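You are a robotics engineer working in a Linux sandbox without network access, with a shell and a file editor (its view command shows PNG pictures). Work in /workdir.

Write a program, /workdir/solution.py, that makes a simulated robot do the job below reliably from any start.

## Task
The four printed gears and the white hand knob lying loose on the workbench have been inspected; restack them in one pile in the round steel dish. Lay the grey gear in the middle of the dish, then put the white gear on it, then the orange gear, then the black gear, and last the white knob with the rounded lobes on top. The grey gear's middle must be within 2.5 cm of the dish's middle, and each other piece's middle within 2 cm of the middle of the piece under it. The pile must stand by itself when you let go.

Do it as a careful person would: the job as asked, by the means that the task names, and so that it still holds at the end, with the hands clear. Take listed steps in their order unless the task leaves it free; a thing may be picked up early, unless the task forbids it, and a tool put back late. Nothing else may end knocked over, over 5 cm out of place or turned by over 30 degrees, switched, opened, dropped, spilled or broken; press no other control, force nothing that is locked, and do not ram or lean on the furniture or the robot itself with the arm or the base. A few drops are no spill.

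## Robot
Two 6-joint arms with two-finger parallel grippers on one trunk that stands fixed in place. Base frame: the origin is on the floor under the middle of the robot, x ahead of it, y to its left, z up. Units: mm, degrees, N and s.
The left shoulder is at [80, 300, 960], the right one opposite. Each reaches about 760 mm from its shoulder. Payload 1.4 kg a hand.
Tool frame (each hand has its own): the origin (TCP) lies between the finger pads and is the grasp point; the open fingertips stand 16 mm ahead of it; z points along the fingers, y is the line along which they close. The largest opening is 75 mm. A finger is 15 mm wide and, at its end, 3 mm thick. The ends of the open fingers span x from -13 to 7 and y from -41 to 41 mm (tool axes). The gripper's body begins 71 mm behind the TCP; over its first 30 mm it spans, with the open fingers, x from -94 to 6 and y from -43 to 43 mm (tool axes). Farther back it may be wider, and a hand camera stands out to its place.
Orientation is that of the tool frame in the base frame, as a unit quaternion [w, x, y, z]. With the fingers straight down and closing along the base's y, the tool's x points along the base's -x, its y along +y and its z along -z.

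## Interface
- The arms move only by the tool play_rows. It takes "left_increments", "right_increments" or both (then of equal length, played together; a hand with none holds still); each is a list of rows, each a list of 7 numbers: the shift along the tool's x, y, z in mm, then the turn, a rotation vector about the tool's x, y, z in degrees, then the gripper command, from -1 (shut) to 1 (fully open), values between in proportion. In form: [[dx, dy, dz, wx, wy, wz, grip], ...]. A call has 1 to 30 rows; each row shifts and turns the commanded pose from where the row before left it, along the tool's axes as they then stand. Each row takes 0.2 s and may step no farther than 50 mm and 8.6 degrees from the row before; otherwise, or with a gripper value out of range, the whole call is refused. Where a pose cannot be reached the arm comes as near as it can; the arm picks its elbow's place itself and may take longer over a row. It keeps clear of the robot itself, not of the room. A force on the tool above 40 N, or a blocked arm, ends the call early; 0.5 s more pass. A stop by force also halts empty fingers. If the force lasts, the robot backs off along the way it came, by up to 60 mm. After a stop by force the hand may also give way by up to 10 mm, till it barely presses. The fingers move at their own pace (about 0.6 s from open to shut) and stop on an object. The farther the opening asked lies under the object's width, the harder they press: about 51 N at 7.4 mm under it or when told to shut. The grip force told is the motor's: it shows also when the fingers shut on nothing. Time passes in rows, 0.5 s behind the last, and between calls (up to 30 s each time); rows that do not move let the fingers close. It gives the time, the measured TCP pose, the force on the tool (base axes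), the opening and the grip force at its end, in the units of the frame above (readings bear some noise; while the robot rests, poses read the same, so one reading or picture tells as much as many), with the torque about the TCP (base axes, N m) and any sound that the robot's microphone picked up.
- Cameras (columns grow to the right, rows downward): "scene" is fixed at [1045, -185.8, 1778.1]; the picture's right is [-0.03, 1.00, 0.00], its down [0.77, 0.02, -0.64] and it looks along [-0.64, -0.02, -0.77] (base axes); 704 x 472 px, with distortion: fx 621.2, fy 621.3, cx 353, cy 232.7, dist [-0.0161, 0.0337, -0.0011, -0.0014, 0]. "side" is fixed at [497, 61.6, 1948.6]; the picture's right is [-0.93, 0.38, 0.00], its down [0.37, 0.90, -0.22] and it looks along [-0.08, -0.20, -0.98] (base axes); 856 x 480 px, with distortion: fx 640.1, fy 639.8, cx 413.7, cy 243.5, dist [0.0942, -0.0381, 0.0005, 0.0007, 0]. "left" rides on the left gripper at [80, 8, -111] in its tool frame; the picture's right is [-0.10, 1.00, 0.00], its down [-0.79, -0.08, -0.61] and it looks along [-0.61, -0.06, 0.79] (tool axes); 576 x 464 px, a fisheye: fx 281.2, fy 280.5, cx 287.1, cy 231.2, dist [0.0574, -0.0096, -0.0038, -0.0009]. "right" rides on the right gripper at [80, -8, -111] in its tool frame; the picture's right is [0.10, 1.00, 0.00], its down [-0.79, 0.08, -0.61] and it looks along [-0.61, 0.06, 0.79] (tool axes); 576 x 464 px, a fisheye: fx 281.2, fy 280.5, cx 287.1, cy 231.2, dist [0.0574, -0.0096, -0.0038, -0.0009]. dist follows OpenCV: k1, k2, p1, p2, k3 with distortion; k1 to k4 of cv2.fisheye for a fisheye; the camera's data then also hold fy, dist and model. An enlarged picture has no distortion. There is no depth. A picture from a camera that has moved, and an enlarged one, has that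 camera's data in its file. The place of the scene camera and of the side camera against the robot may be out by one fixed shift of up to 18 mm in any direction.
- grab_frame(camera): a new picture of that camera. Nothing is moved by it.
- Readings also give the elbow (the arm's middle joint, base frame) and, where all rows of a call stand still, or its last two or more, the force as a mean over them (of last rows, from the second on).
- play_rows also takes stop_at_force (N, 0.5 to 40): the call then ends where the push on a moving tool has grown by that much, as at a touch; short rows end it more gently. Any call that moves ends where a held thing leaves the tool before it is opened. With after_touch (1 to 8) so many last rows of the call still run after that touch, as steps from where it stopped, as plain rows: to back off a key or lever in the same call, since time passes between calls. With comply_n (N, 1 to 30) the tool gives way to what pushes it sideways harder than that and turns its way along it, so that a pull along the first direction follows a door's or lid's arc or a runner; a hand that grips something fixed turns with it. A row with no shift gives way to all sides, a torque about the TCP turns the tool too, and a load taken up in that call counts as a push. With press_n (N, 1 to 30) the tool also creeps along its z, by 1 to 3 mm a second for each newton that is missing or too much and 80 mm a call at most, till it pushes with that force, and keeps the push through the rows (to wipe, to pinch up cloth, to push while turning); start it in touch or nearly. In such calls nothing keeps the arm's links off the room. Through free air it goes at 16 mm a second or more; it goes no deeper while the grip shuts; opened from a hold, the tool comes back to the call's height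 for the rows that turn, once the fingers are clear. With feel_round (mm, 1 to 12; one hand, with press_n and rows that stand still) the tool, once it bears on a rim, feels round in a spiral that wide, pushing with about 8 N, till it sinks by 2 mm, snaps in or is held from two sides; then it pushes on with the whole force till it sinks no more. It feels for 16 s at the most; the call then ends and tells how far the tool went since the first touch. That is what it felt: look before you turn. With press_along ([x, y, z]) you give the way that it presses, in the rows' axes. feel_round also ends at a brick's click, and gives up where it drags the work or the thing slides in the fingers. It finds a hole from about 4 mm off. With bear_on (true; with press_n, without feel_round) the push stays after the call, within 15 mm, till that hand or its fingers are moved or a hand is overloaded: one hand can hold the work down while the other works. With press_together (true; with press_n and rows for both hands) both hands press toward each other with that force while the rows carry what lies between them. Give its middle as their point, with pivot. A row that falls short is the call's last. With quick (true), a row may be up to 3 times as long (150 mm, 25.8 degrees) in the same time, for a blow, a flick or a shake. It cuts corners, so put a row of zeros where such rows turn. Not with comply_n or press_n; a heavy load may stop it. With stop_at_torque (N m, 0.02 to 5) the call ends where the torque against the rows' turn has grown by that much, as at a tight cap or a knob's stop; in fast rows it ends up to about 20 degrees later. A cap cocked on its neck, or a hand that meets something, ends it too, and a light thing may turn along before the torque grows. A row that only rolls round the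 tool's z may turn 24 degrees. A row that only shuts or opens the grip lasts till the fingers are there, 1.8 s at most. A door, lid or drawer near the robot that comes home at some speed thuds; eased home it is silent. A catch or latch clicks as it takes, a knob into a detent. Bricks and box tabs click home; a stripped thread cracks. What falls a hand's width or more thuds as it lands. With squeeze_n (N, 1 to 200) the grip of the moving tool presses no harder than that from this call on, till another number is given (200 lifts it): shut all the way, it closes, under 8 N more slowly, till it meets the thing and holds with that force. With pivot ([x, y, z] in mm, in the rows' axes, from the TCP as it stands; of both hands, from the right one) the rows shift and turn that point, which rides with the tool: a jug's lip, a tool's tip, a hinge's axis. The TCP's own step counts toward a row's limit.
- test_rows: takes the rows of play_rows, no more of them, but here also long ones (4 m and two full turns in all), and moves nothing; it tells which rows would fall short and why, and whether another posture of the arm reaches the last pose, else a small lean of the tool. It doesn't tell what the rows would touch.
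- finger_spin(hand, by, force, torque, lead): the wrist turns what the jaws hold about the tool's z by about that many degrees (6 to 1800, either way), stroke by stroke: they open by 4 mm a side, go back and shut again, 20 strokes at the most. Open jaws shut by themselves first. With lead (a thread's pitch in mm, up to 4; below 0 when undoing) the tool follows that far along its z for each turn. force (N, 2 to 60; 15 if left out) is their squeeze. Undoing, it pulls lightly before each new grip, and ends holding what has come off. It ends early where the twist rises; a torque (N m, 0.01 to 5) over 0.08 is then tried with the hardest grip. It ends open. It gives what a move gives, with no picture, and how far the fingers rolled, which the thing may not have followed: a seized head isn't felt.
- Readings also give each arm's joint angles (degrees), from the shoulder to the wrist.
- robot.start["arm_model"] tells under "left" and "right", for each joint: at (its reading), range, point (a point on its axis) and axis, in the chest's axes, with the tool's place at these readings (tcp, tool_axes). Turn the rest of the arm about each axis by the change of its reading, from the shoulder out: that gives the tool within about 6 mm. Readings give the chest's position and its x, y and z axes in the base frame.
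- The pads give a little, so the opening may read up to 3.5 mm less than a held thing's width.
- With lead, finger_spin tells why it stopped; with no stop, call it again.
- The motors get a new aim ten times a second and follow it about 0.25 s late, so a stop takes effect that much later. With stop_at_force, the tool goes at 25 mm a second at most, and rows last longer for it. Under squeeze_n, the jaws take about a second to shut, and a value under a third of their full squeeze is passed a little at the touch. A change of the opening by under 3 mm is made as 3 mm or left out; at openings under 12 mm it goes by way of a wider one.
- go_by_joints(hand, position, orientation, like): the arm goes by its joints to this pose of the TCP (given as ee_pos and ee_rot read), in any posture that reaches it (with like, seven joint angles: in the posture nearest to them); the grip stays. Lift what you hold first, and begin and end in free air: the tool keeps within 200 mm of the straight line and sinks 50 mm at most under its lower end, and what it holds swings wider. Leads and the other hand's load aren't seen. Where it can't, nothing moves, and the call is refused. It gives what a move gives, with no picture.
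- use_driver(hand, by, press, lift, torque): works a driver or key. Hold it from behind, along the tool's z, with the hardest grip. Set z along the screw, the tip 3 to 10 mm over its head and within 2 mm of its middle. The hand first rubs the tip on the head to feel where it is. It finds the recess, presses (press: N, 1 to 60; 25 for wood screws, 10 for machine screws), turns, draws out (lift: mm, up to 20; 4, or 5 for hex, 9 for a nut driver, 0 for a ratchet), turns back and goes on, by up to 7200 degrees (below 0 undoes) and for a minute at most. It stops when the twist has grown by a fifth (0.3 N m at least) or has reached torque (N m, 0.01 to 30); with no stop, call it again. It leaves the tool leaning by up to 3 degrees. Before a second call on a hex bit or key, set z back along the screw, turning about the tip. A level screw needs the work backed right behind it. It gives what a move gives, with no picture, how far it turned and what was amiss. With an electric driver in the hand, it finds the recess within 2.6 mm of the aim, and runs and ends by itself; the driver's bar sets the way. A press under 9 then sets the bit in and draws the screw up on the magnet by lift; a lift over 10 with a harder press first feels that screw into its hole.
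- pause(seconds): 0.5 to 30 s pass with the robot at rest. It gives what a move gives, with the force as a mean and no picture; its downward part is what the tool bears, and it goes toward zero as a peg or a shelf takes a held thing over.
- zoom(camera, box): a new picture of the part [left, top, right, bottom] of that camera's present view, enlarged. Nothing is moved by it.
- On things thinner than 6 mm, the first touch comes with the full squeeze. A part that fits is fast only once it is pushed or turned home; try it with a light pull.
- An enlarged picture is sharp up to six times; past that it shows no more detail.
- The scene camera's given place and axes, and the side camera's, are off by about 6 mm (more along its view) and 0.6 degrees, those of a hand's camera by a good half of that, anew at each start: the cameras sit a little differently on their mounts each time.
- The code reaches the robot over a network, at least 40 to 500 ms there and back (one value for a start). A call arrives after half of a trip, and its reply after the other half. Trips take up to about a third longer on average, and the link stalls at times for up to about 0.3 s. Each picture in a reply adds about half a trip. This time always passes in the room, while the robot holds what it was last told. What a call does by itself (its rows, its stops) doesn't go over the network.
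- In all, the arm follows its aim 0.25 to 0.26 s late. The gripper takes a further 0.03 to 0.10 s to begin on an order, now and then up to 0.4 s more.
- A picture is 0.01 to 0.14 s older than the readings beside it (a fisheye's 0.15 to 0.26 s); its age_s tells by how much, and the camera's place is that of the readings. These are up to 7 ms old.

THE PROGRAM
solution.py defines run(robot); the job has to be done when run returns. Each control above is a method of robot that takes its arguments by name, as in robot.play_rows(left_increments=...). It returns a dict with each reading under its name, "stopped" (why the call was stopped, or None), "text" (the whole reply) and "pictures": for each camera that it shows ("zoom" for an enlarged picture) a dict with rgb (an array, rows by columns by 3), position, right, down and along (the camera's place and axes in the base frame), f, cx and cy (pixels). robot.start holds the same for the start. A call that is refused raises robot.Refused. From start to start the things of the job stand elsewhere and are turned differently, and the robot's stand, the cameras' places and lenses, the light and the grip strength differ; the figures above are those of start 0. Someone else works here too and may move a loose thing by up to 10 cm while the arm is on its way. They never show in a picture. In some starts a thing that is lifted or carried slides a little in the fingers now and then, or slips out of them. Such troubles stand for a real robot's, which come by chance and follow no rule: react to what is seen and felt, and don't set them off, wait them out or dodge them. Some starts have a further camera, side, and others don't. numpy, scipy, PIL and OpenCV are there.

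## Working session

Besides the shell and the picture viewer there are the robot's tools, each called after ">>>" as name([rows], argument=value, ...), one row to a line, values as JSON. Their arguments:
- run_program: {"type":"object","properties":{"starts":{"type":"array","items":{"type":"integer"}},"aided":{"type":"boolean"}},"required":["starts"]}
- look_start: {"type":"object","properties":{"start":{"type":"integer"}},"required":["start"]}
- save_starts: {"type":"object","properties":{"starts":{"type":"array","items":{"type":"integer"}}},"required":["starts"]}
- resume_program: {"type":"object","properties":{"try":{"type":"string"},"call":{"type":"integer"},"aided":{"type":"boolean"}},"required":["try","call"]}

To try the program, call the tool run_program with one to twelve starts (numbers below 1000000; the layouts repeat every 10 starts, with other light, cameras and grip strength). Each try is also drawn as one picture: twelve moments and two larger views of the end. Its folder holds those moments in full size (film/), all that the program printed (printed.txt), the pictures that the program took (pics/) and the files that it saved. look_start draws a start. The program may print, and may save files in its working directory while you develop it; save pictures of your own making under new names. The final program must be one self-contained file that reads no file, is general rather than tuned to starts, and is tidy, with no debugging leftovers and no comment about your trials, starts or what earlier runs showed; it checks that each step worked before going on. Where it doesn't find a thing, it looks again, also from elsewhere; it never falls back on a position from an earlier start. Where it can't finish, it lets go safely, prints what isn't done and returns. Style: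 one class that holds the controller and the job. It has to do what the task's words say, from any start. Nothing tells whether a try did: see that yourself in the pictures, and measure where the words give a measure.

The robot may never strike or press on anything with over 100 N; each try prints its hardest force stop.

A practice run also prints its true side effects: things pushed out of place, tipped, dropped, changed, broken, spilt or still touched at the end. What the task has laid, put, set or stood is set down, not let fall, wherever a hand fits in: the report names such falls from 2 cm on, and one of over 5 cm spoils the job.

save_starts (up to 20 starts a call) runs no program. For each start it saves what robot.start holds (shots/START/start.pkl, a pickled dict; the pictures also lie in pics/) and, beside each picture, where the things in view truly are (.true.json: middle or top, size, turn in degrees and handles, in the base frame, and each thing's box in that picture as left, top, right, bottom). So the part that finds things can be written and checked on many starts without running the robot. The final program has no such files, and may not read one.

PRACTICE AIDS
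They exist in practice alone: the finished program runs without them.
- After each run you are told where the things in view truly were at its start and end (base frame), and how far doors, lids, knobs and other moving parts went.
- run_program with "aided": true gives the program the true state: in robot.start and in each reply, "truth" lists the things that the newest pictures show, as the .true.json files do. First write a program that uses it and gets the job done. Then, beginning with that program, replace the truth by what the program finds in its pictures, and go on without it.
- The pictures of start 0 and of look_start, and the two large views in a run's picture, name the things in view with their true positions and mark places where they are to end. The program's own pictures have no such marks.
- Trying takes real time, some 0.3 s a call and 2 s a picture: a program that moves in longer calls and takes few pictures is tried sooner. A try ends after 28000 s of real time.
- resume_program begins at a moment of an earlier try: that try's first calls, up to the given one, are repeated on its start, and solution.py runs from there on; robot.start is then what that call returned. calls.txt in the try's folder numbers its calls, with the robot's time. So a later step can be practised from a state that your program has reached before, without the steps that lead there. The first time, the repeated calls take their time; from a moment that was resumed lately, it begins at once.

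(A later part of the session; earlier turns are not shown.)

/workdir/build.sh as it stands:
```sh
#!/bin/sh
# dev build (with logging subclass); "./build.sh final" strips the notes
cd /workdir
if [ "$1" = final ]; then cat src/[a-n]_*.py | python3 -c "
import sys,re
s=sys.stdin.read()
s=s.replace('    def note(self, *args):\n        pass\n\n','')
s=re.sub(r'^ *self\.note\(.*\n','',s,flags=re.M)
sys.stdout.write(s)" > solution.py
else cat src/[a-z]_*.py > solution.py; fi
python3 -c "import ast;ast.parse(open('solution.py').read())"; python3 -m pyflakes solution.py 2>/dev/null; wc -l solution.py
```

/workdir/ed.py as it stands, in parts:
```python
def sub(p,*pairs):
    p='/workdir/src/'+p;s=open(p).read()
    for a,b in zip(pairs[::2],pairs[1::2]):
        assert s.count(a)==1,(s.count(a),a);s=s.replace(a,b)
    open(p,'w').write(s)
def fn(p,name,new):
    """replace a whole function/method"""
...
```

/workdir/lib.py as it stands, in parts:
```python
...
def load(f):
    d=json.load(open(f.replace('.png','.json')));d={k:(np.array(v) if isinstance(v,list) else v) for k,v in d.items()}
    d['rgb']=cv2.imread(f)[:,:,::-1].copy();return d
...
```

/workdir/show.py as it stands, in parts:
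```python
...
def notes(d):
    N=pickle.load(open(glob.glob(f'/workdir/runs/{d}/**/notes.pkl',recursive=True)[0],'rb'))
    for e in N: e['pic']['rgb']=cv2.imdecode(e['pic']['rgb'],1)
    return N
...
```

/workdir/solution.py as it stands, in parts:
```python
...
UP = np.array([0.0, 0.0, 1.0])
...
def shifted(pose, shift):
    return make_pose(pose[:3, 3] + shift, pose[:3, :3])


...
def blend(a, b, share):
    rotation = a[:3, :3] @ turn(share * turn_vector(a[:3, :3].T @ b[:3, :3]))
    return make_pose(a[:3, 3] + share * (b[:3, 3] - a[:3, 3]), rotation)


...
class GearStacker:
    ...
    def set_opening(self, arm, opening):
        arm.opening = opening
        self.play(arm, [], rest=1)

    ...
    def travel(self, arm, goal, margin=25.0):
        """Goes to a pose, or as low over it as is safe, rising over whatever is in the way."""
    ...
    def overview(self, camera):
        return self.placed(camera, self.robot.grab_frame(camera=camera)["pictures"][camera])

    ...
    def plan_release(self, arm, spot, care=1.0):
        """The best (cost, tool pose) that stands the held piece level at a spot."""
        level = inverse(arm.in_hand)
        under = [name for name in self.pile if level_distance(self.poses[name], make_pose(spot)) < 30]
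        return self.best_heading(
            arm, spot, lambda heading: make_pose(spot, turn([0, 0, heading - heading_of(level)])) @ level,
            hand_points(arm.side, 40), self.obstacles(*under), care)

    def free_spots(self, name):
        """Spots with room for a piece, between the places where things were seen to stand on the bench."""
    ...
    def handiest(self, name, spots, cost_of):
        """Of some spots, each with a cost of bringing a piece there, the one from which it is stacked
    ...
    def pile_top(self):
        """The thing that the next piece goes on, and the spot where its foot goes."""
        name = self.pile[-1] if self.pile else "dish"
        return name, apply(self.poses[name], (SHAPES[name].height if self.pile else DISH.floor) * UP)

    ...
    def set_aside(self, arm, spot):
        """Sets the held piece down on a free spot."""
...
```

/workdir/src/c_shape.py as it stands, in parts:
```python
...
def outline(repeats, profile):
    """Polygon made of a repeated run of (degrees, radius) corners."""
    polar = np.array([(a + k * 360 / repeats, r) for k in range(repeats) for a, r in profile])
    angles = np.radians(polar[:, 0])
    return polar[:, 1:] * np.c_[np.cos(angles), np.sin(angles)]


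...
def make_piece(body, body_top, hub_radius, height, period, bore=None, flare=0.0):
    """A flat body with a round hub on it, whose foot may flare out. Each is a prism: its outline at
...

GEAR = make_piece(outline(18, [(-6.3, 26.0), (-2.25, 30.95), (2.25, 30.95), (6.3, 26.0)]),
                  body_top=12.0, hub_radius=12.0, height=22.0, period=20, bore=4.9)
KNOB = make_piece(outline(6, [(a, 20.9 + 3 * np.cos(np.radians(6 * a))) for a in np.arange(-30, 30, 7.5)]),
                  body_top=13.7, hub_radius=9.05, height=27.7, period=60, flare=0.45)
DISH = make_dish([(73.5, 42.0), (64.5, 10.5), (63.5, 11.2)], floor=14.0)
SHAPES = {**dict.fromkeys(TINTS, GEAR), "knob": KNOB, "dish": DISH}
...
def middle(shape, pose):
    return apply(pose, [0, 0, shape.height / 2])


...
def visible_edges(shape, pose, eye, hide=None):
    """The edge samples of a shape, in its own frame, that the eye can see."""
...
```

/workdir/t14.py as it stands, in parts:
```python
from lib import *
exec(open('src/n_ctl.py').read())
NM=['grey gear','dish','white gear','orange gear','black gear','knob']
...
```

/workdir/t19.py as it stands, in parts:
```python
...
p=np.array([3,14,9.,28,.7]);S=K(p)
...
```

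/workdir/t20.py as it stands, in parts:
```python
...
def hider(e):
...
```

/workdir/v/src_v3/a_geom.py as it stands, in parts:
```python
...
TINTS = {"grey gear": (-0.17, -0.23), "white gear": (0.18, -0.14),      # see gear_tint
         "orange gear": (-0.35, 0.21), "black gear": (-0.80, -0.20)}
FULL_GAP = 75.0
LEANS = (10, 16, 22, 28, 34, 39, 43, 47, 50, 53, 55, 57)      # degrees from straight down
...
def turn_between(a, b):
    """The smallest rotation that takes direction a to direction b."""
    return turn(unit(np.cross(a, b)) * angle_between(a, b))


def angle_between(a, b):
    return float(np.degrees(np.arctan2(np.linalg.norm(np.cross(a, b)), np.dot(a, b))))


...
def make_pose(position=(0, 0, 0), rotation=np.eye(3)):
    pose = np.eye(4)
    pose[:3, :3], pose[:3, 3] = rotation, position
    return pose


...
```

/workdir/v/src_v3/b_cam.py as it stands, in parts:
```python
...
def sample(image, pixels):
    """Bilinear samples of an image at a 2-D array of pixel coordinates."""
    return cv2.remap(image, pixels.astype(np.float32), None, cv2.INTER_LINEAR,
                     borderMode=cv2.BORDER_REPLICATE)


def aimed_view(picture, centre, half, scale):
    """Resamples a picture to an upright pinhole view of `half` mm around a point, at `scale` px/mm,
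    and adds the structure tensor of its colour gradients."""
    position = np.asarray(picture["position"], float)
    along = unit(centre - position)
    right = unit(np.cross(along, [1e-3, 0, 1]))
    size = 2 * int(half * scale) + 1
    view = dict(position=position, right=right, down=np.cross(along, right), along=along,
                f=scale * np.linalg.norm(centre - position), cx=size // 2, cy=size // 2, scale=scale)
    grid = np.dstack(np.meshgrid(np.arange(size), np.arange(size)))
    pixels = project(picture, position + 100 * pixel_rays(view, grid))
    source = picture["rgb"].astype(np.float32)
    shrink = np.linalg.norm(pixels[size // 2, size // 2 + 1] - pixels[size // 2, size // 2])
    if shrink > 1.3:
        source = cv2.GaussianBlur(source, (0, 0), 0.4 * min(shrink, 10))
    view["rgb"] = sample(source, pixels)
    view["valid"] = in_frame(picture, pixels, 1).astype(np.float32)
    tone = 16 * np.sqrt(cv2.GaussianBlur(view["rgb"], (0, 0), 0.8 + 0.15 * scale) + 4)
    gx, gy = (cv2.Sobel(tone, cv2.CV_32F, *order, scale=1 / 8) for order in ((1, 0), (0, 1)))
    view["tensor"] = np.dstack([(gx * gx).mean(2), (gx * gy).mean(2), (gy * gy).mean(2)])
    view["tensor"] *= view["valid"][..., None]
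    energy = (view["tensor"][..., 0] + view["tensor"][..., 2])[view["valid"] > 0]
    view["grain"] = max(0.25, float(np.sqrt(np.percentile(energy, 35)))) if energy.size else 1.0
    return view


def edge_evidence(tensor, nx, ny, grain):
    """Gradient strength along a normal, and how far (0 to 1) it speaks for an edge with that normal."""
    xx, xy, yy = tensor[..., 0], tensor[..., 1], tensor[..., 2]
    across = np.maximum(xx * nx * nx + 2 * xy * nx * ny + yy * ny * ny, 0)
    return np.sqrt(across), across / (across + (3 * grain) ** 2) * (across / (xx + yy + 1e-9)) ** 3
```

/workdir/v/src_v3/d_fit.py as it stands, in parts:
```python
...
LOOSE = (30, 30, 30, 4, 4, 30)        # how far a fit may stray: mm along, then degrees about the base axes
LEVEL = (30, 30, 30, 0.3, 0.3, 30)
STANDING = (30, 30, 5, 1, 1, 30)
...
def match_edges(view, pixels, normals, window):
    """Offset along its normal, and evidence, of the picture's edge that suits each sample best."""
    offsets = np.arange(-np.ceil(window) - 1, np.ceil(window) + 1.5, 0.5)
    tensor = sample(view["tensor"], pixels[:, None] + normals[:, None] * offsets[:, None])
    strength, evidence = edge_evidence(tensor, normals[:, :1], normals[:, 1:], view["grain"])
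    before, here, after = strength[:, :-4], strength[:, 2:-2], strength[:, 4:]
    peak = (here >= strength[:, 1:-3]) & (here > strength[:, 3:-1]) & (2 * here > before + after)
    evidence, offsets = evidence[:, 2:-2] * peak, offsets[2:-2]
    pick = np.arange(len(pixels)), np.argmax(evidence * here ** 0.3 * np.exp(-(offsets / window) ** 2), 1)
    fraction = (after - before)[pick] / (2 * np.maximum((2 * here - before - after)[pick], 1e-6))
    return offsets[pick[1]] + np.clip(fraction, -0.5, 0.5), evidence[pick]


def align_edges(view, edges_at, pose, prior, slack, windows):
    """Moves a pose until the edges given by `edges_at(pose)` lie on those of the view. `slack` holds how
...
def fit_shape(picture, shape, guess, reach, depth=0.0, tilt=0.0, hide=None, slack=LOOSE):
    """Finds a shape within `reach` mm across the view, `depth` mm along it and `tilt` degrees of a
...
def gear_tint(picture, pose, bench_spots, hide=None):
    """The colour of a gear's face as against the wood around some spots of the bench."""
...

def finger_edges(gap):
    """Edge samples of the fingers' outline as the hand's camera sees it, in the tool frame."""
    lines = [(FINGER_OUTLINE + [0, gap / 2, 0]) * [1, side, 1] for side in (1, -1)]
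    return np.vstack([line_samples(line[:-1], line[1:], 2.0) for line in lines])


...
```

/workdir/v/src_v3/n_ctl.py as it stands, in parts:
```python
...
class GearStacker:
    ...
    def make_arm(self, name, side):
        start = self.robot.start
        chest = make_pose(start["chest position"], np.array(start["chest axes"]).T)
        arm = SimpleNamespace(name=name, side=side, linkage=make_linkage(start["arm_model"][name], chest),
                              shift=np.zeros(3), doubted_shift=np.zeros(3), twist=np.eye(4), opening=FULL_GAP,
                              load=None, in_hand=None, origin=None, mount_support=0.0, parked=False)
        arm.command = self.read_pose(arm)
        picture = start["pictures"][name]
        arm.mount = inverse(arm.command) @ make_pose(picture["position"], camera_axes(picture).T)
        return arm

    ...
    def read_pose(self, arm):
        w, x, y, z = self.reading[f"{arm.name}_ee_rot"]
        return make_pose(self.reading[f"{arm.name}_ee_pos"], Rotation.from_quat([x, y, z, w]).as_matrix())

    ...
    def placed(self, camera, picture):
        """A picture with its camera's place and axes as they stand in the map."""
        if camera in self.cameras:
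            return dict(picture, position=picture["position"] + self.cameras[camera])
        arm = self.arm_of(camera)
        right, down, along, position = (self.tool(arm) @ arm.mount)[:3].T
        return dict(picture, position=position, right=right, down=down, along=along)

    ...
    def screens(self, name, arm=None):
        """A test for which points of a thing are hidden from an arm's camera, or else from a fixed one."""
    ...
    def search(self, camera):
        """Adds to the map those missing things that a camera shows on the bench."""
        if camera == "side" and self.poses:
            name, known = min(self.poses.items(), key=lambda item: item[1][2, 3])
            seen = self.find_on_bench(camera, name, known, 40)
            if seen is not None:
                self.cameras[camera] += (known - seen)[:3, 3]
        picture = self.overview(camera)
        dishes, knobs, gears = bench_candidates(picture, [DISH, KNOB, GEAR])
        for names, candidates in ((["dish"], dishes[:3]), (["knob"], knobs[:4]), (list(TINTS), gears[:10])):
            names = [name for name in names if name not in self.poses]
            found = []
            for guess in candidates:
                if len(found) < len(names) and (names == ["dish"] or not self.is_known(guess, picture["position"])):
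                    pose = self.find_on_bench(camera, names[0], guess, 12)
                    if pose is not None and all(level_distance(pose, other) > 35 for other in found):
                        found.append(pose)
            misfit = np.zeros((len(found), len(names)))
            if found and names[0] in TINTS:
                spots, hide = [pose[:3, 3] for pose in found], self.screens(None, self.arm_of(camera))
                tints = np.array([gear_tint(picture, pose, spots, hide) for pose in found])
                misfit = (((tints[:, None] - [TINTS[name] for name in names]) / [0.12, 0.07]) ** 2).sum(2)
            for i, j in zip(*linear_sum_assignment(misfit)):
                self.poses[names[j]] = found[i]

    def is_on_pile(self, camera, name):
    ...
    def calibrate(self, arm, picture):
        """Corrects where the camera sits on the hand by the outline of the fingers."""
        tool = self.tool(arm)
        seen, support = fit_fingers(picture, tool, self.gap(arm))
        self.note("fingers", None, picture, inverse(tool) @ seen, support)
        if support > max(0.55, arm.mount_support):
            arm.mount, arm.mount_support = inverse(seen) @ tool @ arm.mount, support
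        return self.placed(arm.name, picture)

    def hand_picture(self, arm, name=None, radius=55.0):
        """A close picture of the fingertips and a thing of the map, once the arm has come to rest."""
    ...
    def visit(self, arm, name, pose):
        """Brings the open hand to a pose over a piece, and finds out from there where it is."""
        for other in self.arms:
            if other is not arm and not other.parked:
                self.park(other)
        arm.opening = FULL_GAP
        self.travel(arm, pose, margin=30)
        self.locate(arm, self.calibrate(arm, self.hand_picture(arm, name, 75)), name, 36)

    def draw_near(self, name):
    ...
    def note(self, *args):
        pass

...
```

View /workdir/v/m.png

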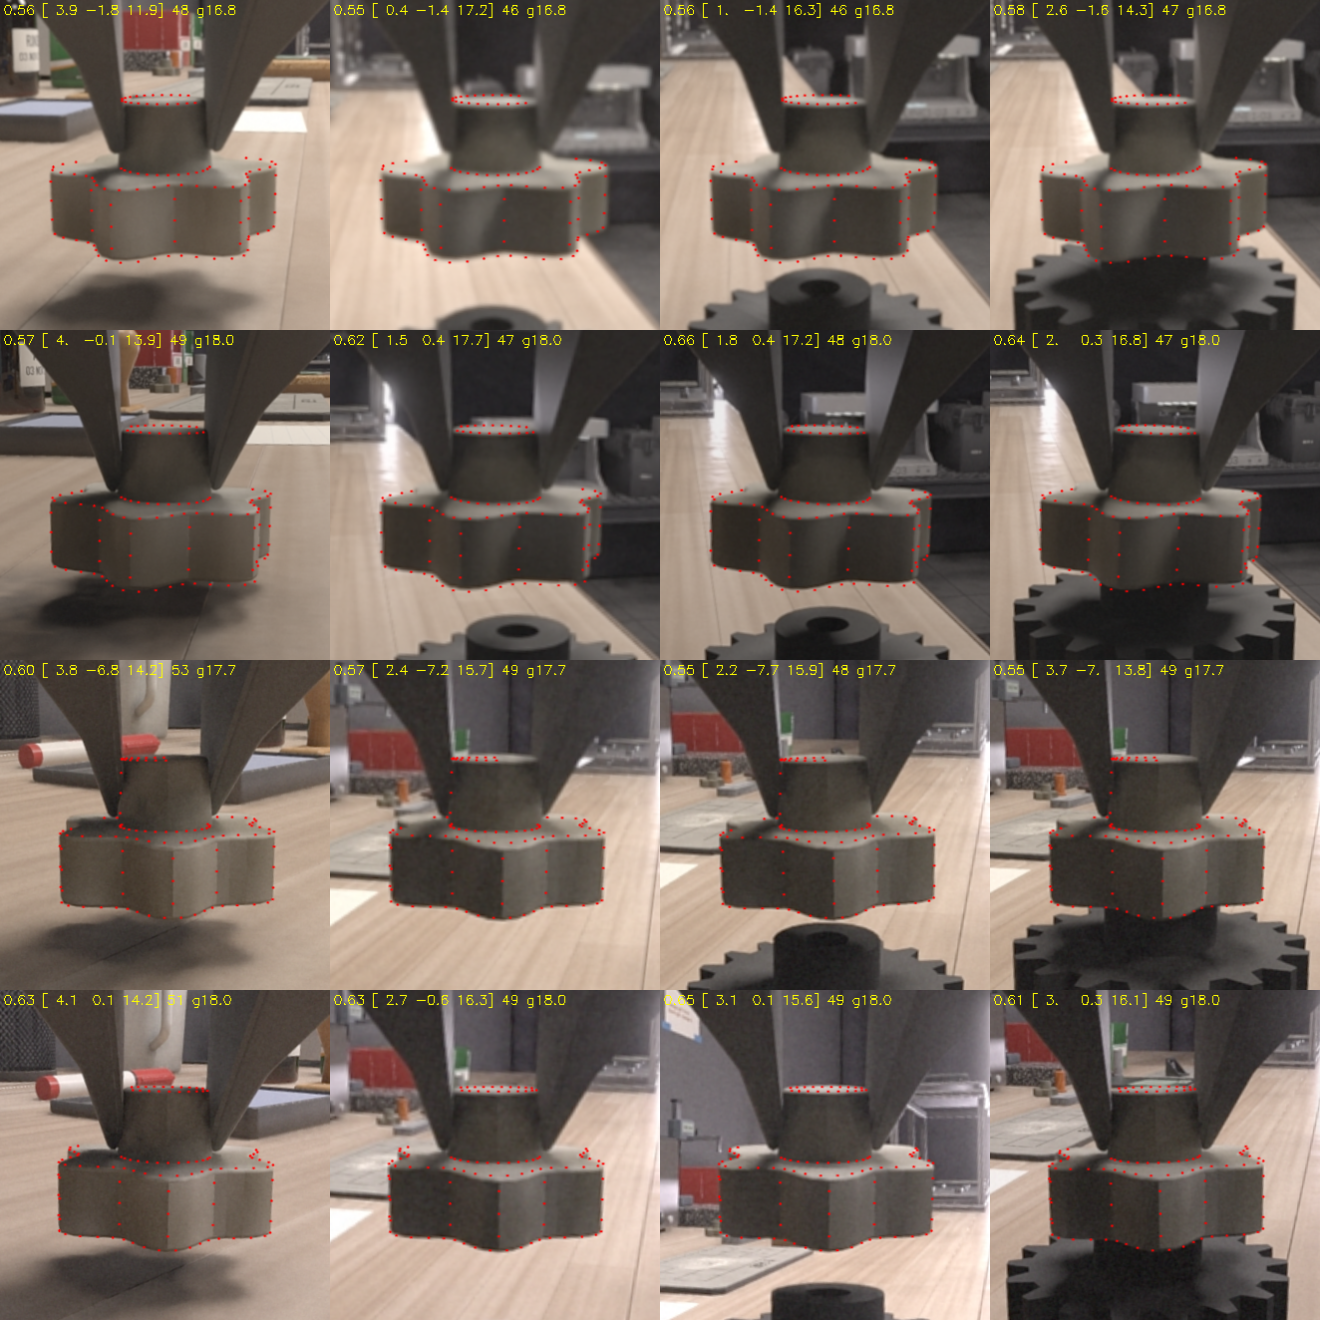

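```bash
cd /workdir && python3 - <<'E'
from ed import *
sub('b_cam.py','''    view["tensor"] *= view''','''    view["light"] = (tone * tone).mean(2) ** GAMMA
    view["tensor"] *= view''')
sub('d_fit.py','''    tensor = sample(view["tensor"], pixels[:, None] + normals[:, None] * offsets[:, None])
    strength, evidence = edge_evidence(tensor, normals[:, :1], normals[:, 1:], view["grain"])
''','''    probes = pixels[:, None] + normals[:, None] * offsets[:, None]
    strength, evidence = edge_evidence(sample(view["tensor"], probes), normals[:, :1], normals[:, 1:], view["grain"])
    strength = strength * sample(view["light"], probes)
''')
sub('a_geom.py','FULL_GAP = 75.0','GAMMA = 0.0\nFULL_GAP = 75.0')
E
cat > t23.py <<'E'
from t20 import *
import lib
NN=[(d[14:],[e for e in notes(d[5:]) if e['tag']=='load']) for d in sorted(glob.glob('runs/01[23]_*'))]
for G in sys.argv[1:]:
  lib.GAMMA=float(G)
  for nm in('knob','black gear','white gear'):
    A=[];S=[];M=[]
    for d,N in NN:
        D=[]
        for e in N:
            if e['name']==nm:
                q,sup=lib.fit_shape(e['pic'],SHAPES[nm],e['pose'],2,hide=hider(e));S.append(sup)
                D.append(np.linalg.norm(q[:3,3]-e['pic']['position']));M.append(D[-1]-np.linalg.norm(e['pose'][:3,3]-e['pic']['position']))
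        if D: D=np.array(D);A+=list(D-np.median(D))
    print(G,nm,'std %.2f max %.1f sup %.3f %.2f mean d %.2f'%(np.std(A),np.abs(A).max(),np.mean(S),np.min(S),np.mean(M)),flush=True)
E
(python3 t23.py 0 1.1 > v/o1.txt &  python3 t23.py 0.5 1.7 > v/o2.txt; wait); cat v/o1.txt v/o2.txt | sort
```

```text
0 black gear std 0.24 max 1.1 sup 0.508 0.36 mean d -0.02
0 knob std 1.65 max 6.9 sup 0.579 0.41 mean d -0.32
0 white gear std 0.11 max 0.4 sup 0.608 0.45 mean d 0.01
0.5 black gear std 0.17 max 1.1 sup 0.514 0.38 mean d -0.39
0.5 knob std 0.91 max 4.5 sup 0.587 0.43 mean d -0.85
0.5 white gear std 0.08 max 0.4 sup 0.618 0.49 mean d 0.08
1.1 black gear std 0.13 max 1.1 sup 0.500 0.38 mean d -0.75
1.1 knob std 0.58 max 2.8 sup 0.586 0.45 mean d -1.24
1.1 white gear std 0.07 max 0.4 sup 0.612 0.50 mean d 0.15
1.7 black gear std 0.13 max 1.0 sup 0.477 0.36 mean d -1.05
1.7 knob std 0.64 max 3.3 sup 0.579 0.43 mean d -1.37
1.7 white gear std 0.09 max 0.4 sup 0.595 0.48 mean d 0.20
```

```bash
cd /workdir && python3 - <<'E'
from ed import *
sub('b_cam.py','''    view["light"] = (tone * tone).mean(2) ** GAMMA
''','''    view["light"] = (tone * tone).mean(2)
''')
sub('a_geom.py','GAMMA = 0.0\n','')
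sub('d_fit.py','''    strength = strength * sample(view["light"], probes)
''','''    strength *= sample(view["light"], probes)       # or blur would pull each edge toward its dark side
''')
E
python3 t19.py; cat > t25.py <<'E'
from t20 import *
def K(p): return make_piece(outline(18,[(-6.3,p[0]),(-2.25,31),(2.25,31),(6.3,p[0])]),p[1],p[2],p[3],20,bore=p[4])
D=[];p=np.array([26,12,12,22,4.9])
for d in sorted(glob.glob('runs/013_*')):
    for e in [e for e in notes(d[5:]) if e['name'] in TINTS and e['tag']=='locate' and e['support']>.55 and e['pose'][2,3]<930][::4]:
        D.append([aimed_view(e['pic'],middle(GEAR,e['pose']),48,4.0),hider(e),e['pose']])
def score(p,keep=False):
    S=K(p);t=[]
    for d in D:
        v,h,pose=d;ed=visible_edges(S,pose,v['position'],h)
        q,s=align_edges(v,lambda _:ed,pose,pose,[30]*6,(.8,.5));t.append(s)
        if keep: d[2]=q
    return np.mean(t)
print(len(D),score(p,True))
for it in range(2):
    for k in range(5):
        xs=np.array([-.4,0,.4]);ys=[score(p+x*np.eye(5)[k]) for x in xs];c=np.polyfit(xs,ys,2);p[k]+=np.clip(-c[1]/2/c[0],-.4,.4)
    print(p,score(p,True))
E
python3 t25.py
```

```text
44
[ 3.01 13.71  9.14 27.74  0.72] 0.6377494434747283
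[ 2.98 13.55  9.09 27.63  0.76] 0.6473345685085309
[ 2.97 13.47  9.08 27.55  0.76] 0.6506954821292864
37 0.6311431808811596
[25.91 12.02 11.99 22.03  5.03] 0.6336001105858315
[25.91 12.04 11.99 22.05  5.04] 0.6336011942734696
```

```bash
cd /workdir && python3 - <<'E'
from ed import *
sub('c_shape.py','20.9 + 3 *','21 + 3 *','body_top=13.7, hub_radius=9.05, height=27.7, period=60, flare=0.45)','body_top=13.6, hub_radius=9.1, height=27.7, period=60, flare=0.75)',
'(-2.25, 30.95), (2.25, 30.95)','(-2.25, 31.0), (2.25, 31.0)','bore=4.9','bore=5.0')
sub('a_geom.py','FULL_GAP = 75.0','HAND_SHADE = np.array([-0.2, -0.045])                                   # how a tint differs under the hand\nFULL_GAP = 75.0')
sub('d_fit.py','def finger_edges(','''def tint_misfits(tint, names):
    return np.array([np.sum(((tint - TINTS[name]) / [0.12, 0.04]) ** 2) for name in names])


def finger_edges(''')
C='n_ctl.py'
sub(C,'''                tints = np.array([gear_tint(picture, pose, spots, hide) for pose in found])
                misfit = (((tints[:, None] - [TINTS[name] for name in names]) / [0.12, 0.07]) ** 2).sum(2)
''','''                misfit = np.array([tint_misfits(gear_tint(picture, pose, spots, hide), names) for pose in found])
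''','''                self.poses[names[j]] = found[i]
''','''                self.note("tint", names[j], None, found[i], misfit[i, j])
                if misfit[i, j] < 30:
                    self.poses[names[j]] = found[i]
''','max(0.55, arm.mount_support)','max(0.45, arm.mount_support)','mount_support=0.0, parked=False','mount_support=0.0, anchored=False, parked=False')
fn(C,'locate','''
    def sight(self, arm, picture, name, reach):
        """The pose at which a hand's camera sees a thing of the map."""
        shape, known = SHAPES[name], self.poses[name]
        seen, support = fit_shape(picture, shape, known, reach, depth=reach, tilt=4 * (reach > 20 and shape is not DISH),
                                  hide=self.screens(name, arm), slack=LEVEL if shape is DISH else LOOSE)
        self.note("locate", name, picture, seen, support)
        if support < 0.28 or angle_between(seen[:3, 2], known[:3, 2]) > 12:
            raise RuntimeError(f"the {name} is not where it was")
        return seen

    def anchor(self, arm, name, seen):
        """Corrects where the hand is in the map by where it sees a thing of the map. A large correction
        rather means that the thing was moved: it counts only when a new map bears it out."""
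        known, tool, read = self.poses[name], self.tool(arm), self.read_pose(arm)
        rotation = turn_between(seen[:3, 2], known[:3, 2])
        shift = known[:3, 3] + rotation @ (tool - seen)[:3, 3] - read[:3, 3]
        change, doubt, size = np.linalg.norm([shift - arm.shift, shift - arm.doubted_shift, shift], axis=1)
        if size > 60 or (change > 30 and doubt > 12):
            arm.doubted_shift = shift
            raise RuntimeError(f"the {name} seems to have been moved")
        arm.shift, arm.twist = shift, make_pose(rotation=read[:3, :3].T @ rotation @ tool[:3, :3])
        arm.anchored = True
        for other in self.arms:
            if not other.anchored:
                other.shift = shift
        self.poses[name] = make_pose(known[:3, 3], rotation @ seen[:3, :3])

    def locate(self, arm, picture, name, reach):
        """Anchors the hand on a thing in its picture, and returns the picture as it then stands in the map."""
        self.anchor(arm, name, self.sight(arm, picture, name, reach))
        return self.placed(arm.name, picture)
''')
sub(C,'''        self.locate(arm, self.calibrate(arm, self.hand_picture(arm, name, 75)), name, 36)
''','''        picture = self.calibrate(arm, self.hand_picture(arm, name, 80))
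        seen, found = self.sight(arm, picture, name, 36 if arm.anchored else 50), name
        if name in TINTS:
            gears = [gear for gear in TINTS if gear in self.poses]
            tint = gear_tint(picture, seen, [seen[:3, 3]], self.screens(name, arm)) - HAND_SHADE
            found = gears[np.argmin(tint_misfits(tint, gears) - 4 * (np.array(gears) == name))]
            self.note("shade", found, None, make_pose([*100 * tint, 0]), tint_misfits(tint, [name])[0])
        self.anchor(arm, found, seen)
        if found != name:
            self.locate(arm, self.placed(arm.name, picture), name, 20)
''')
E
cat > t26.py <<'E'
from lib import *
NM=['grey gear','dish','white gear','orange gear','black gear','knob'];R={}
for d in sorted(glob.glob('shots/*')):
    S=pickle.load(open(d+'/start.pkl','rb'))
    tr=[t for t in json.load(open(f'{d}/pics/000_side.true.json'))['things'] if t['name'][:5] in('print','scrap')]
    for cam in('scene','side'):
        P={n:fit_shape(S['pictures'][cam],GEAR,make_pose([*t['centre'][:2],920]),30,slack=STANDING) for n,t in zip(NM,tr) if n in TINTS}
        for n,(p,s) in P.items():
            if s>.2: R.setdefault((cam,n),[]).append(gear_tint(S['pictures'][cam],p,[q[:3,3] for q,_ in P.values()]))
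for (c,n),v in sorted(R.items()): v=np.array(v);print(c,n,len(v),TINTS[n],v.mean(0),v.std(0),v.min(0),v.max(0),'wrong',sum(list(TINTS)[np.argmin(tint_misfits(t,TINTS))]!=n for t in v),max(tint_misfits(t,[n])[0] for t in v).round(1))
E
time python3 t26.py
```

```text
scene black gear 39 (-0.8, -0.2) [-0.81 -0.23] [0.06 0.02] [-0.91 -0.27] [-0.7  -0.18] wrong 0 2.9
scene grey gear 39 (-0.17, -0.23) [-0.14 -0.26] [0.05 0.02] [-0.3  -0.29] [-0.07 -0.2 ] wrong 0 2.9
scene orange gear 37 (-0.35, 0.21) [-0.33  0.21] [0.03 0.03] [-0.39  0.14] [-0.23  0.26] wrong 0 3.4
scene white gear 40 (0.18, -0.14) [ 0.22 -0.17] [0.04 0.02] [ 0.12 -0.2 ] [ 0.28 -0.12] wrong 0 2.6
side black gear 40 (-0.8, -0.2) [-0.8  -0.19] [0.03 0.01] [-0.88 -0.21] [-0.74 -0.17] wrong 0 1.0
side grey gear 37 (-0.17, -0.23) [-0.2  -0.22] [0.04 0.01] [-0.27 -0.24] [-0.13 -0.19] wrong 0 1.2
side orange gear 37 (-0.35, 0.21) [-0.4   0.22] [0.05 0.02] [-0.53  0.17] [-0.29  0.26] wrong 0 3.0
side white gear 40 (0.18, -0.14) [ 0.14 -0.13] [0.03 0.01] [ 0.06 -0.15] [ 0.19 -0.11] wrong 0 1.5
real	2m56.856s
user	2m38.427s
sys	0m4.505s
```

```bash
cd /workdir && cat > src/zz_modes.py <<'E'

GREYS=[(505,-297),(544,-22),(475,-361),(544,165),(487,-319),(465,-371),(481,-325),(554,-305),(553,-346),(524,-353)]
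MODES={1:dict(drag=['black gear','knob']),3:dict(drag=['white gear','black gear']),7:dict(drag=['black gear','knob']),0:dict(hide=['white gear','knob','black gear']),4:dict(hide=['dish','grey gear','orange gear']),
 5:dict(relay=['orange gear','knob']),6:dict(fail='orange gear'),8:dict(drop={'white gear':.3,'knob':.3}),9:dict(drop={'grey gear':.9,'black gear':.4}),2:dict(drop={'grey gear':.3,'orange gear':.5})}
_Dbg=Dbg
class Dbg(_Dbg):
    def __init__(s,robot):
        super().__init__(robot);g=[t for t in s.truth if t['name']=='printed gear'][0]['centre'][:2]
        s.mode=MODES.get(int(np.argmin(np.linalg.norm(np.array(GREYS)-g,axis=1))),{});s.cameras.pop('side',None)
    def pick(s,name):
        if name in s.mode.get('drag',[]): s.mode['drag'].remove(name);return None
        arm=super().pick(name)
        if arm and name in s.mode.get('relay',[]):
            s.mode['relay'].remove(name);c,spot=s.handiest(name,s.free_spots(name),lambda spot:s.plan_release(arm,spot)[0]);s.note('relay',name,None,make_pose(spot),c);s.set_aside(arm,spot);return super().pick(name)
        return arm
    def draw_near(s,name): super().draw_near(name);s.overview('scene')
    def search(s,camera):
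        super().search(camera)
        if camera in s.cameras and not s.pile:
            for n in s.mode.get('hide',[]): s.poses.pop(n,None)
    def seat(s,arm):
        if s.mode.get('fail')==arm.load: raise RuntimeError('test')
        if arm.load in s.mode.get('drop',{}):
            k=s.mode['drop'].pop(arm.load);s.travel(arm,blend(shifted(s.tool(arm),40*UP),shifted(s.plan_release(arm,s.pile_top()[1],2.0)[1],32*UP),k))
            s.set_opening(arm,30);s.set_opening(arm,0);raise RuntimeError('test drop')
        super().seat(arm)
E
sed -i 's|else cat src/\[a-z\]_\*.py > solution.py; fi|elif [ "$1" = modes ]; then cat src/[a-z]_*.py src/zz_modes.py > solution.py\nelse cat src/[a-z]_*.py > solution.py; fi|' build.sh && ./build.sh modes
```

```text
1421 solution.py
```

>>> run_program(starts=[30,31,32,33,34,35,36,37,38,39], aided=true)

```text
start 30: the program ran to its end; ended at 422 s after 248 calls; force stops 0; side effects: none; picture: runs/014_start30/film.png
truly, at the start (base frame, mm): printed gear middle [505.0, -297.0, 931.0], turned -49.0 degrees; scrap dish middle [419.0, -115.0, 941.0], turned 35.0 degrees; printed gear middle [565.0, -186.0, 931.0], turned -4.0 degrees; printed gear middle [501.0, 27.0, 931.0], turned -47.0 degrees; printed gear middle [669.0, -433.0, 931.0], turned 29.0 degrees; printed knob middle [593.0, -1.0, 934.0], turned -57.0 degrees; top bench drawer middle [631.0, -260.0, 743.0], slid to 0.0 (shut 0.0, open 380.0); middle bench drawer middle [631.0, -260.0, 603.0], slid to 0.0 (shut 0.0, open 380.0)
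truly, at the end (base frame, mm): printed gear middle [418.0, -115.0, 945.0], turned -23.0 degrees; scrap dish middle [419.0, -115.0, 941.0], turned 35.0 degrees; printed gear middle [419.0, -115.0, 967.0], turned -1.0 degrees; printed gear middle [418.0, -116.0, 989.0], turned -32.0 degrees; printed gear middle [420.0, -114.0, 1011.0], turned 67.0 degrees; printed knob middle [420.0, -113.0, 1036.0], turned -75.0 degrees
truly, parts that move: top bench drawer slides from 0 (shut) to 380 (open) mm: 0 at the start, 0 to 0 on the way, 0 at the end; middle bench drawer slides from 0 (shut) to 380 (open) mm: 0 at the start, 0 to 0 on the way, 0 at the end; cleaner pump slides from 0 (shut) to 13 (open) mm: -0 at the start, -0 to -0 on the way, -0 at the end
Setback: the white gear seems to have been moved.
Done: the pile stands in the dish.
pile 5 calls 248

start 31: the program ran to its end; ended at 401 s after 248 calls; force stops 0; side effects: none; picture: runs/014_start31/film.png
truly, at the start (base frame, mm): printed gear middle [544.0, -22.0, 931.0], turned -89.0 degrees; scrap dish middle [411.0, 88.0, 941.0], turned -40.0 degrees; printed gear middle [600.0, 47.0, 931.0], turned 125.0 degrees; printed gear middle [565.0, 203.0, 931.0], turned -109.0 degrees; printed gear middle [709.0, -140.0, 931.0], turned -161.0 degrees; printed knob middle [680.0, 228.0, 934.0], turned 175.0 degrees; cross screwdriver middle [675.0, 67.0, 719.0], turned -47.0 degrees; top bench drawer middle [666.0, -13.0, 743.0], slid to 0.0 (shut 0.0, open 380.0)
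truly, at the end (base frame, mm): printed gear middle [410.0, 88.0, 945.0], turned -72.0 degrees; scrap dish middle [411.0, 88.0, 941.0], turned -40.0 degrees; printed gear middle [412.0, 87.0, 967.0], turned 144.0 degrees; printed gear middle [412.0, 86.0, 989.0], turned -127.0 degrees; printed gear middle [411.0, 87.0, 1011.0], turned -131.0 degrees; printed knob middle [411.0, 87.0, 1036.0], turned 153.0 degrees
truly, parts that move: top bench drawer slides from 0 (shut) to 380 (open) mm: 0 at the start, 0 to 0 on the way, 0 at the end; middle bench drawer slides from 0 (shut) to 380 (open) mm: 0 at the start, 0 to 0 on the way, 0 at the end; cleaner pump slides from 0 (shut) to 13 (open) mm: -0 at the start, -0 to -0 on the way, -0 at the end
Done: the pile stands in the dish.
pile 5 calls 248

start 32: the program ran to its end; ended at 474 s after 276 calls; force stops 0; side effects: none; picture: runs/014_start32/film.png
truly, at the start (base frame, mm): printed gear middle [475.0, -361.0, 931.0], turned -71.0 degrees; scrap dish middle [391.0, -234.0, 941.0], turned -123.0 degrees; printed gear middle [585.0, -205.0, 931.0], turned 94.0 degrees; printed gear middle [453.0, -21.0, 931.0], turned 11.0 degrees; printed gear middle [651.0, -403.0, 931.0], turned -33.0 degrees; printed knob middle [553.0, -79.0, 934.0], turned -6.0 degrees; top bench drawer middle [595.0, -296.0, 743.0], slid to 0.0 (shut 0.0, open 380.0); middle bench drawer middle [595.0, -296.0, 603.0], slid to 0.0 (shut 0.0, open 380.0)
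truly, at the end (base frame, mm): printed gear middle [390.0, -235.0, 945.0], turned -1.0 degrees; scrap dish middle [391.0, -234.0, 941.0], turned -123.0 degrees; printed gear middle [390.0, -235.0, 967.0], turned 95.0 degrees; printed gear middle [391.0, -235.0, 989.0], turned -62.0 degrees; printed gear middle [392.0, -234.0, 1011.0], turned -14.0 degrees; printed knob middle [391.0, -233.0, 1036.0], turned 5.0 degrees; pliers middle [494.0, -286.0, 712.0], turned -40.0 degrees
truly, parts that move: top bench drawer slides from 0 (shut) to 380 (open) mm: 0 at the start, 0 to 0 on the way, 0 at the end; middle bench drawer slides from 0 (shut) to 380 (open) mm: 0 at the start, 0 to 0 on the way, 0 at the end; cleaner pump slides from 0 (shut) to 13 (open) mm: -0 at the start, -0 to -0 on the way, -0 at the end
Setback: test drop.
The grey gear slipped out of the fingers.
Setback: test drop.
The orange gear slipped out of the fingers.
Done: the pile stands in the dish.
pile 5 calls 276

start 33: the program ran to its end; ended at 363 s after 226 calls; force stops 0; side effects: none; picture: runs/014_start33/film.png
truly, at the start (base frame, mm): printed gear middle [544.0, 165.0, 931.0], turned 146.0 degrees; scrap dish middle [479.0, 312.0, 941.0], turned 57.0 degrees; printed gear middle [697.0, 304.0, 931.0], turned 139.0 degrees; printed gear middle [559.0, 523.0, 931.0], turned 38.0 degrees; printed gear middle [672.0, 63.0, 931.0], turned -78.0 degrees; printed knob middle [617.0, 406.0, 934.0], turned 140.0 degrees
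truly, at the end (base frame, mm): printed gear middle [477.0, 312.0, 945.0], turned 163.0 degrees; scrap dish middle [479.0, 312.0, 941.0], turned 57.0 degrees; printed gear middle [479.0, 312.0, 967.0], turned 120.0 degrees; printed gear middle [479.0, 312.0, 989.0], turned 16.0 degrees; printed gear middle [479.0, 312.0, 1011.0], turned -57.0 degrees; printed knob middle [479.0, 311.0, 1036.0], turned 155.0 degrees
truly, parts that move: top bench drawer slides from 0 (shut) to 380 (open) mm: 0 at the start, 0 to 0 on the way, 0 at the end; middle bench drawer slides from 0 (shut) to 380 (open) mm: 0 at the start, 0 to 0 on the way, 0 at the end; cleaner pump slides from 0 (shut) to 13 (open) mm: -0 at the start, -0 to -0 on the way, -0 at the end
Done: the pile stands in the dish.
pile 5 calls 226

start 34: the program ran to its end; ended at 1039 s after 502 calls; force stops 0; side effects: none; picture: runs/014_start34/film.png
truly, at the start (base frame, mm): printed gear middle [487.0, -319.0, 931.0], turned 99.0 degrees; scrap dish middle [389.0, -151.0, 941.0], turned 124.0 degrees; printed gear middle [605.0, -278.0, 931.0], turned 102.0 degrees; printed gear middle [530.0, -21.0, 931.0], turned -62.0 degrees; printed gear middle [631.0, -419.0, 931.0], turned -46.0 degrees; printed knob middle [609.0, -91.0, 934.0], turned -31.0 degrees; top bench drawer middle [595.0, -296.0, 743.0], slid to 0.0 (shut 0.0, open 380.0); middle bench drawer middle [595.0, -296.0, 603.0], slid to 0.0 (shut 0.0, open 380.0)
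truly, at the end (base frame, mm): printed gear middle [487.0, -319.0, 931.0], turned 99.0 degrees; scrap dish middle [389.0, -151.0, 941.0], turned 124.0 degrees; printed gear middle [605.0, -278.0, 931.0], turned 102.0 degrees; printed gear middle [530.0, -21.0, 931.0], turned -62.0 degrees; printed gear middle [631.0, -419.0, 931.0], turned -46.0 degrees; printed knob middle [609.0, -91.0, 934.0], turned -31.0 degrees; pliers middle [494.0, -286.0, 712.0], turned -40.0 degrees; top bench drawer middle [595.0, -296.0, 743.0], slid to 0.0 (shut 0.0, open 380.0)
truly, parts that move: top bench drawer slides from 0 (shut) to 380 (open) mm: 0 at the start, 0 to 0 on the way, 0 at the end; middle bench drawer slides from 0 (shut) to 380 (open) mm: 0 at the start, 0 to 0 on the way, 0 at the end; cleaner pump slides from 0 (shut) to 13 (open) mm: -0 at the start, -0 to -0 on the way, -0 at the end
Setback: the grey gear is not where it was.
Setback: the grey gear is not where it was.
Setback: the grey gear seems to have been moved.
Setback: the grey gear is not where it was.
Setback: the grey gear is not where it was.
Setback: the grey gear is not where it was.
Setback: not found: grey gear, dish.
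Setback: the grey gear is not where it was.
Setback: not found: grey gear, dish.
Setback: the grey gear is not where it was.
Not done: still to be stacked: grey gear, white gear, orange gear, black gear, knob.
pile 0 calls 502

start 35: the program ran to its end; ended at 450 s after 293 calls; force stops 0; side effects: none; picture: runs/014_start35/film.png
truly, at the start (base frame, mm): printed gear middle [465.0, -371.0, 931.0], turned 54.0 degrees; scrap dish middle [362.0, -208.0, 941.0], turned -48.0 degrees; printed gear middle [556.0, -214.0, 931.0], turned 75.0 degrees; printed gear middle [545.0, 67.0, 931.0], turned 126.0 degrees; printed gear middle [677.0, -390.0, 931.0], turned 92.0 degrees; printed knob middle [533.0, -41.0, 934.0], turned 25.0 degrees; top bench drawer middle [595.0, -296.0, 743.0], slid to 0.0 (shut 0.0, open 380.0); middle bench drawer middle [595.0, -296.0, 603.0], slid to 0.0 (shut 0.0, open 380.0)
truly, at the end (base frame, mm): printed gear middle [361.0, -209.0, 945.0], turned 78.0 degrees; scrap dish middle [362.0, -208.0, 941.0], turned -48.0 degrees; printed gear middle [361.0, -210.0, 967.0], turned 82.0 degrees; printed gear middle [361.0, -210.0, 989.0], turned 109.0 degrees; printed gear middle [362.0, -209.0, 1011.0], turned 116.0 degrees; printed knob middle [360.0, -213.0, 1036.0], turned 40.0 degrees
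truly, parts that move: top bench drawer slides from 0 (shut) to 380 (open) mm: 0 at the start, 0 to 0 on the way, 0 at the end; middle bench drawer slides from 0 (shut) to 380 (open) mm: 0 at the start, 0 to 0 on the way, 0 at the end; cleaner pump slides from 0 (shut) to 13 (open) mm: -0 at the start, -0 to -0 on the way, -0 at the end; desk lamp switch slides from 0 (shut) to 2 (open) mm: -0 at the start, -0 to -0 on the way, -0 at the end
Setback: the grey gear seems to have been moved.
Done: the pile stands in the dish.
pile 5 calls 293

start 36: the program ran to its end; ended at 249 s after 173 calls; force stops 0; side effects: none; picture: runs/014_start36/film.png
truly, at the start (base frame, mm): printed gear middle [481.0, -325.0, 931.0], turned -135.0 degrees; scrap dish middle [375.0, -208.0, 941.0], turned -137.0 degrees; printed gear middle [547.0, -275.0, 931.0], turned -23.0 degrees; printed gear middle [491.0, -78.0, 931.0], turned -6.0 degrees; printed gear middle [634.0, -455.0, 931.0], turned 93.0 degrees; printed knob middle [594.0, -49.0, 934.0], turned -132.0 degrees; top bench drawer middle [595.0, -296.0, 743.0], slid to 0.0 (shut 0.0, open 380.0); middle bench drawer middle [595.0, -296.0, 603.0], slid to 0.0 (shut 0.0, open 380.0)
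truly, at the end (base frame, mm): printed gear middle [373.0, -210.0, 945.0], turned -126.0 degrees; scrap dish middle [375.0, -208.0, 941.0], turned -137.0 degrees; printed gear middle [374.0, -211.0, 967.0], turned -21.0 degrees; printed gear middle [499.0, -81.0, 931.0], turned -7.0 degrees; printed gear middle [634.0, -455.0, 931.0], turned 93.0 degrees; printed knob middle [594.0, -49.0, 934.0], turned -132.0 degrees; pliers middle [494.0, -286.0, 712.0], turned -40.0 degrees; top bench drawer middle [595.0, -296.0, 743.0], slid to 0.0 (shut 0.0, open 380.0)
truly, parts that move: top bench drawer slides from 0 (shut) to 380 (open) mm: 0 at the start, 0 to 0 on the way, 0 at the end; middle bench drawer slides from 0 (shut) to 380 (open) mm: 0 at the start, 0 to 0 on the way, 0 at the end; cleaner pump slides from 0 (shut) to 13 (open) mm: -0 at the start, -0 to -0 on the way, -0 at the end
Setback: test.
Setback: test.
Setback: test.
Setback: test.
Setback: test.
Setback: test.
Setback: test.
Setback: test.
Setback: test.
Setback: test.
Not done: still to be stacked: orange gear, black gear, knob.
pile 2 calls 173

start 37: the program ran to its end; ended at 410 s after 232 calls; force stops 0; side effects: none; picture: runs/014_start37/film.png
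truly, at the start (base frame, mm): printed gear middle [554.0, -305.0, 931.0], turned -153.0 degrees; scrap dish middle [443.0, -159.0, 941.0], turned -54.0 degrees; printed gear middle [609.0, -244.0, 931.0], turned -46.0 degrees; printed gear middle [527.0, -36.0, 931.0], turned 112.0 degrees; printed gear middle [704.0, -374.0, 931.0], turned 157.0 degrees; printed knob middle [651.0, -28.0, 934.0], turned 47.0 degrees; top bench drawer middle [666.0, -296.0, 743.0], slid to 0.0 (shut 0.0, open 380.0)
truly, at the end (base frame, mm): printed gear middle [442.0, -160.0, 945.0], turned -145.0 degrees; scrap dish middle [443.0, -159.0, 941.0], turned -54.0 degrees; printed gear middle [442.0, -159.0, 967.0], turned -43.0 degrees; printed gear middle [442.0, -159.0, 989.0], turned 115.0 degrees; printed gear middle [441.0, -159.0, 1011.0], turned -177.0 degrees; printed knob middle [442.0, -159.0, 1036.0], turned 68.0 degrees
truly, parts that move: top bench drawer slides from 0 (shut) to 380 (open) mm: 0 at the start, 0 to 0 on the way, 0 at the end; middle bench drawer slides from 0 (shut) to 380 (open) mm: 0 at the start, 0 to 0 on the way, 0 at the end; cleaner pump slides from 0 (shut) to 13 (open) mm: -0 at the start, -0 to -0 on the way, -0 at the end; desk lamp switch slides from 0 (shut) to 2 (open) mm: -0 at the start, -0 to -0 on the way, -0 at the end
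Done: the pile stands in the dish.
pile 5 calls 232

start 38: the program ran to its end; ended at 512 s after 282 calls; force stops 0; side effects: none; picture: runs/014_start38/film.png
truly, at the start (base frame, mm): printed gear middle [553.0, -346.0, 931.0], turned 123.0 degrees; scrap dish middle [461.0, -165.0, 941.0], turned -56.0 degrees; printed gear middle [665.0, -231.0, 931.0], turned 93.0 degrees; printed gear middle [542.0, 2.0, 931.0], turned 49.0 degrees; printed gear middle [645.0, -383.0, 931.0], turned 76.0 degrees; printed knob middle [634.0, -6.0, 934.0], turned 129.0 degrees; top bench drawer middle [666.0, -296.0, 743.0], slid to 0.0 (shut 0.0, open 380.0)
truly, at the end (base frame, mm): printed gear middle [460.0, -166.0, 945.0], turned 149.0 degrees; scrap dish middle [461.0, -165.0, 941.0], turned -56.0 degrees; printed gear middle [461.0, -163.0, 967.0], turned 91.0 degrees; printed gear middle [461.0, -163.0, 989.0], turned 47.0 degrees; printed gear middle [462.0, -162.0, 1011.0], turned 102.0 degrees; printed knob middle [462.0, -162.0, 1036.0], turned 159.0 degrees
truly, parts that move: top bench drawer slides from 0 (shut) to 380 (open) mm: 0 at the start, 0 to 0 on the way, 0 at the end; middle bench drawer slides from 0 (shut) to 380 (open) mm: 0 at the start, 0 to 0 on the way, 0 at the end; cleaner pump slides from 0 (shut) to 13 (open) mm: -0 at the start, -0 to -0 on the way, -0 at the end; desk lamp switch slides from 0 (shut) to 2 (open) mm: -0 at the start, -0 to -0 on the way, -0 at the end
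Setback: test drop.
The white gear slipped out of the fingers.
Setback: the right arm stopped: stopped in row 3 (right hand): the held thing left the tool; the commanded pose is now the measured one.
The white gear slipped out of the fingers.
Setback: test drop.
The knob slipped out of the fingers.
Done: the pile stands in the dish.
pile 5 calls 282

start 39: the program ran to its end; ended at 469 s after 277 calls; force stops 0; side effects: none; picture: runs/014_start39/film.png
truly, at the start (base frame, mm): printed gear middle [524.0, -353.0, 931.0], turned -23.0 degrees; scrap dish middle [392.0, -142.0, 941.0], turned 45.0 degrees; printed gear middle [602.0, -252.0, 931.0], turned -71.0 degrees; printed gear middle [468.0, -33.0, 931.0], turned 137.0 degrees; printed gear middle [654.0, -425.0, 931.0], turned 111.0 degrees; printed knob middle [580.0, -16.0, 934.0], turned 10.0 degrees; top bench drawer middle [595.0, -296.0, 743.0], slid to 0.0 (shut 0.0, open 380.0); middle bench drawer middle [595.0, -296.0, 603.0], slid to 0.0 (shut 0.0, open 380.0)
truly, at the end (base frame, mm): printed gear middle [394.0, -147.0, 945.0], turned 17.0 degrees; scrap dish middle [392.0, -142.0, 941.0], turned 45.0 degrees; printed gear middle [395.0, -146.0, 967.0], turned -52.0 degrees; printed gear middle [396.0, -147.0, 989.0], turned 117.0 degrees; printed gear middle [397.0, -147.0, 1011.0], turned 151.0 degrees; printed knob middle [396.0, -147.0, 1036.0], turned -11.0 degrees; pliers middle [494.0, -286.0, 712.0], turned -40.0 degrees
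truly, parts that move: top bench drawer slides from 0 (shut) to 380 (open) mm: 0 at the start, 0 to 0 on the way, 0 at the end; middle bench drawer slides from 0 (shut) to 380 (open) mm: 0 at the start, 0 to 0 on the way, 0 at the end; cleaner pump slides from 0 (shut) to 13 (open) mm: -0 at the start, -0 to -0 on the way, -0 at the end; desk lamp switch slides from 0 (shut) to 2 (open) mm: -0 at the start, -0 to -0 on the way, -0 at the end
Setback: test drop.
The grey gear slipped out of the fingers.
Setback: test drop.
The black gear slipped out of the fingers.
Done: the pile stands in the dish.
pile 5 calls 277
```

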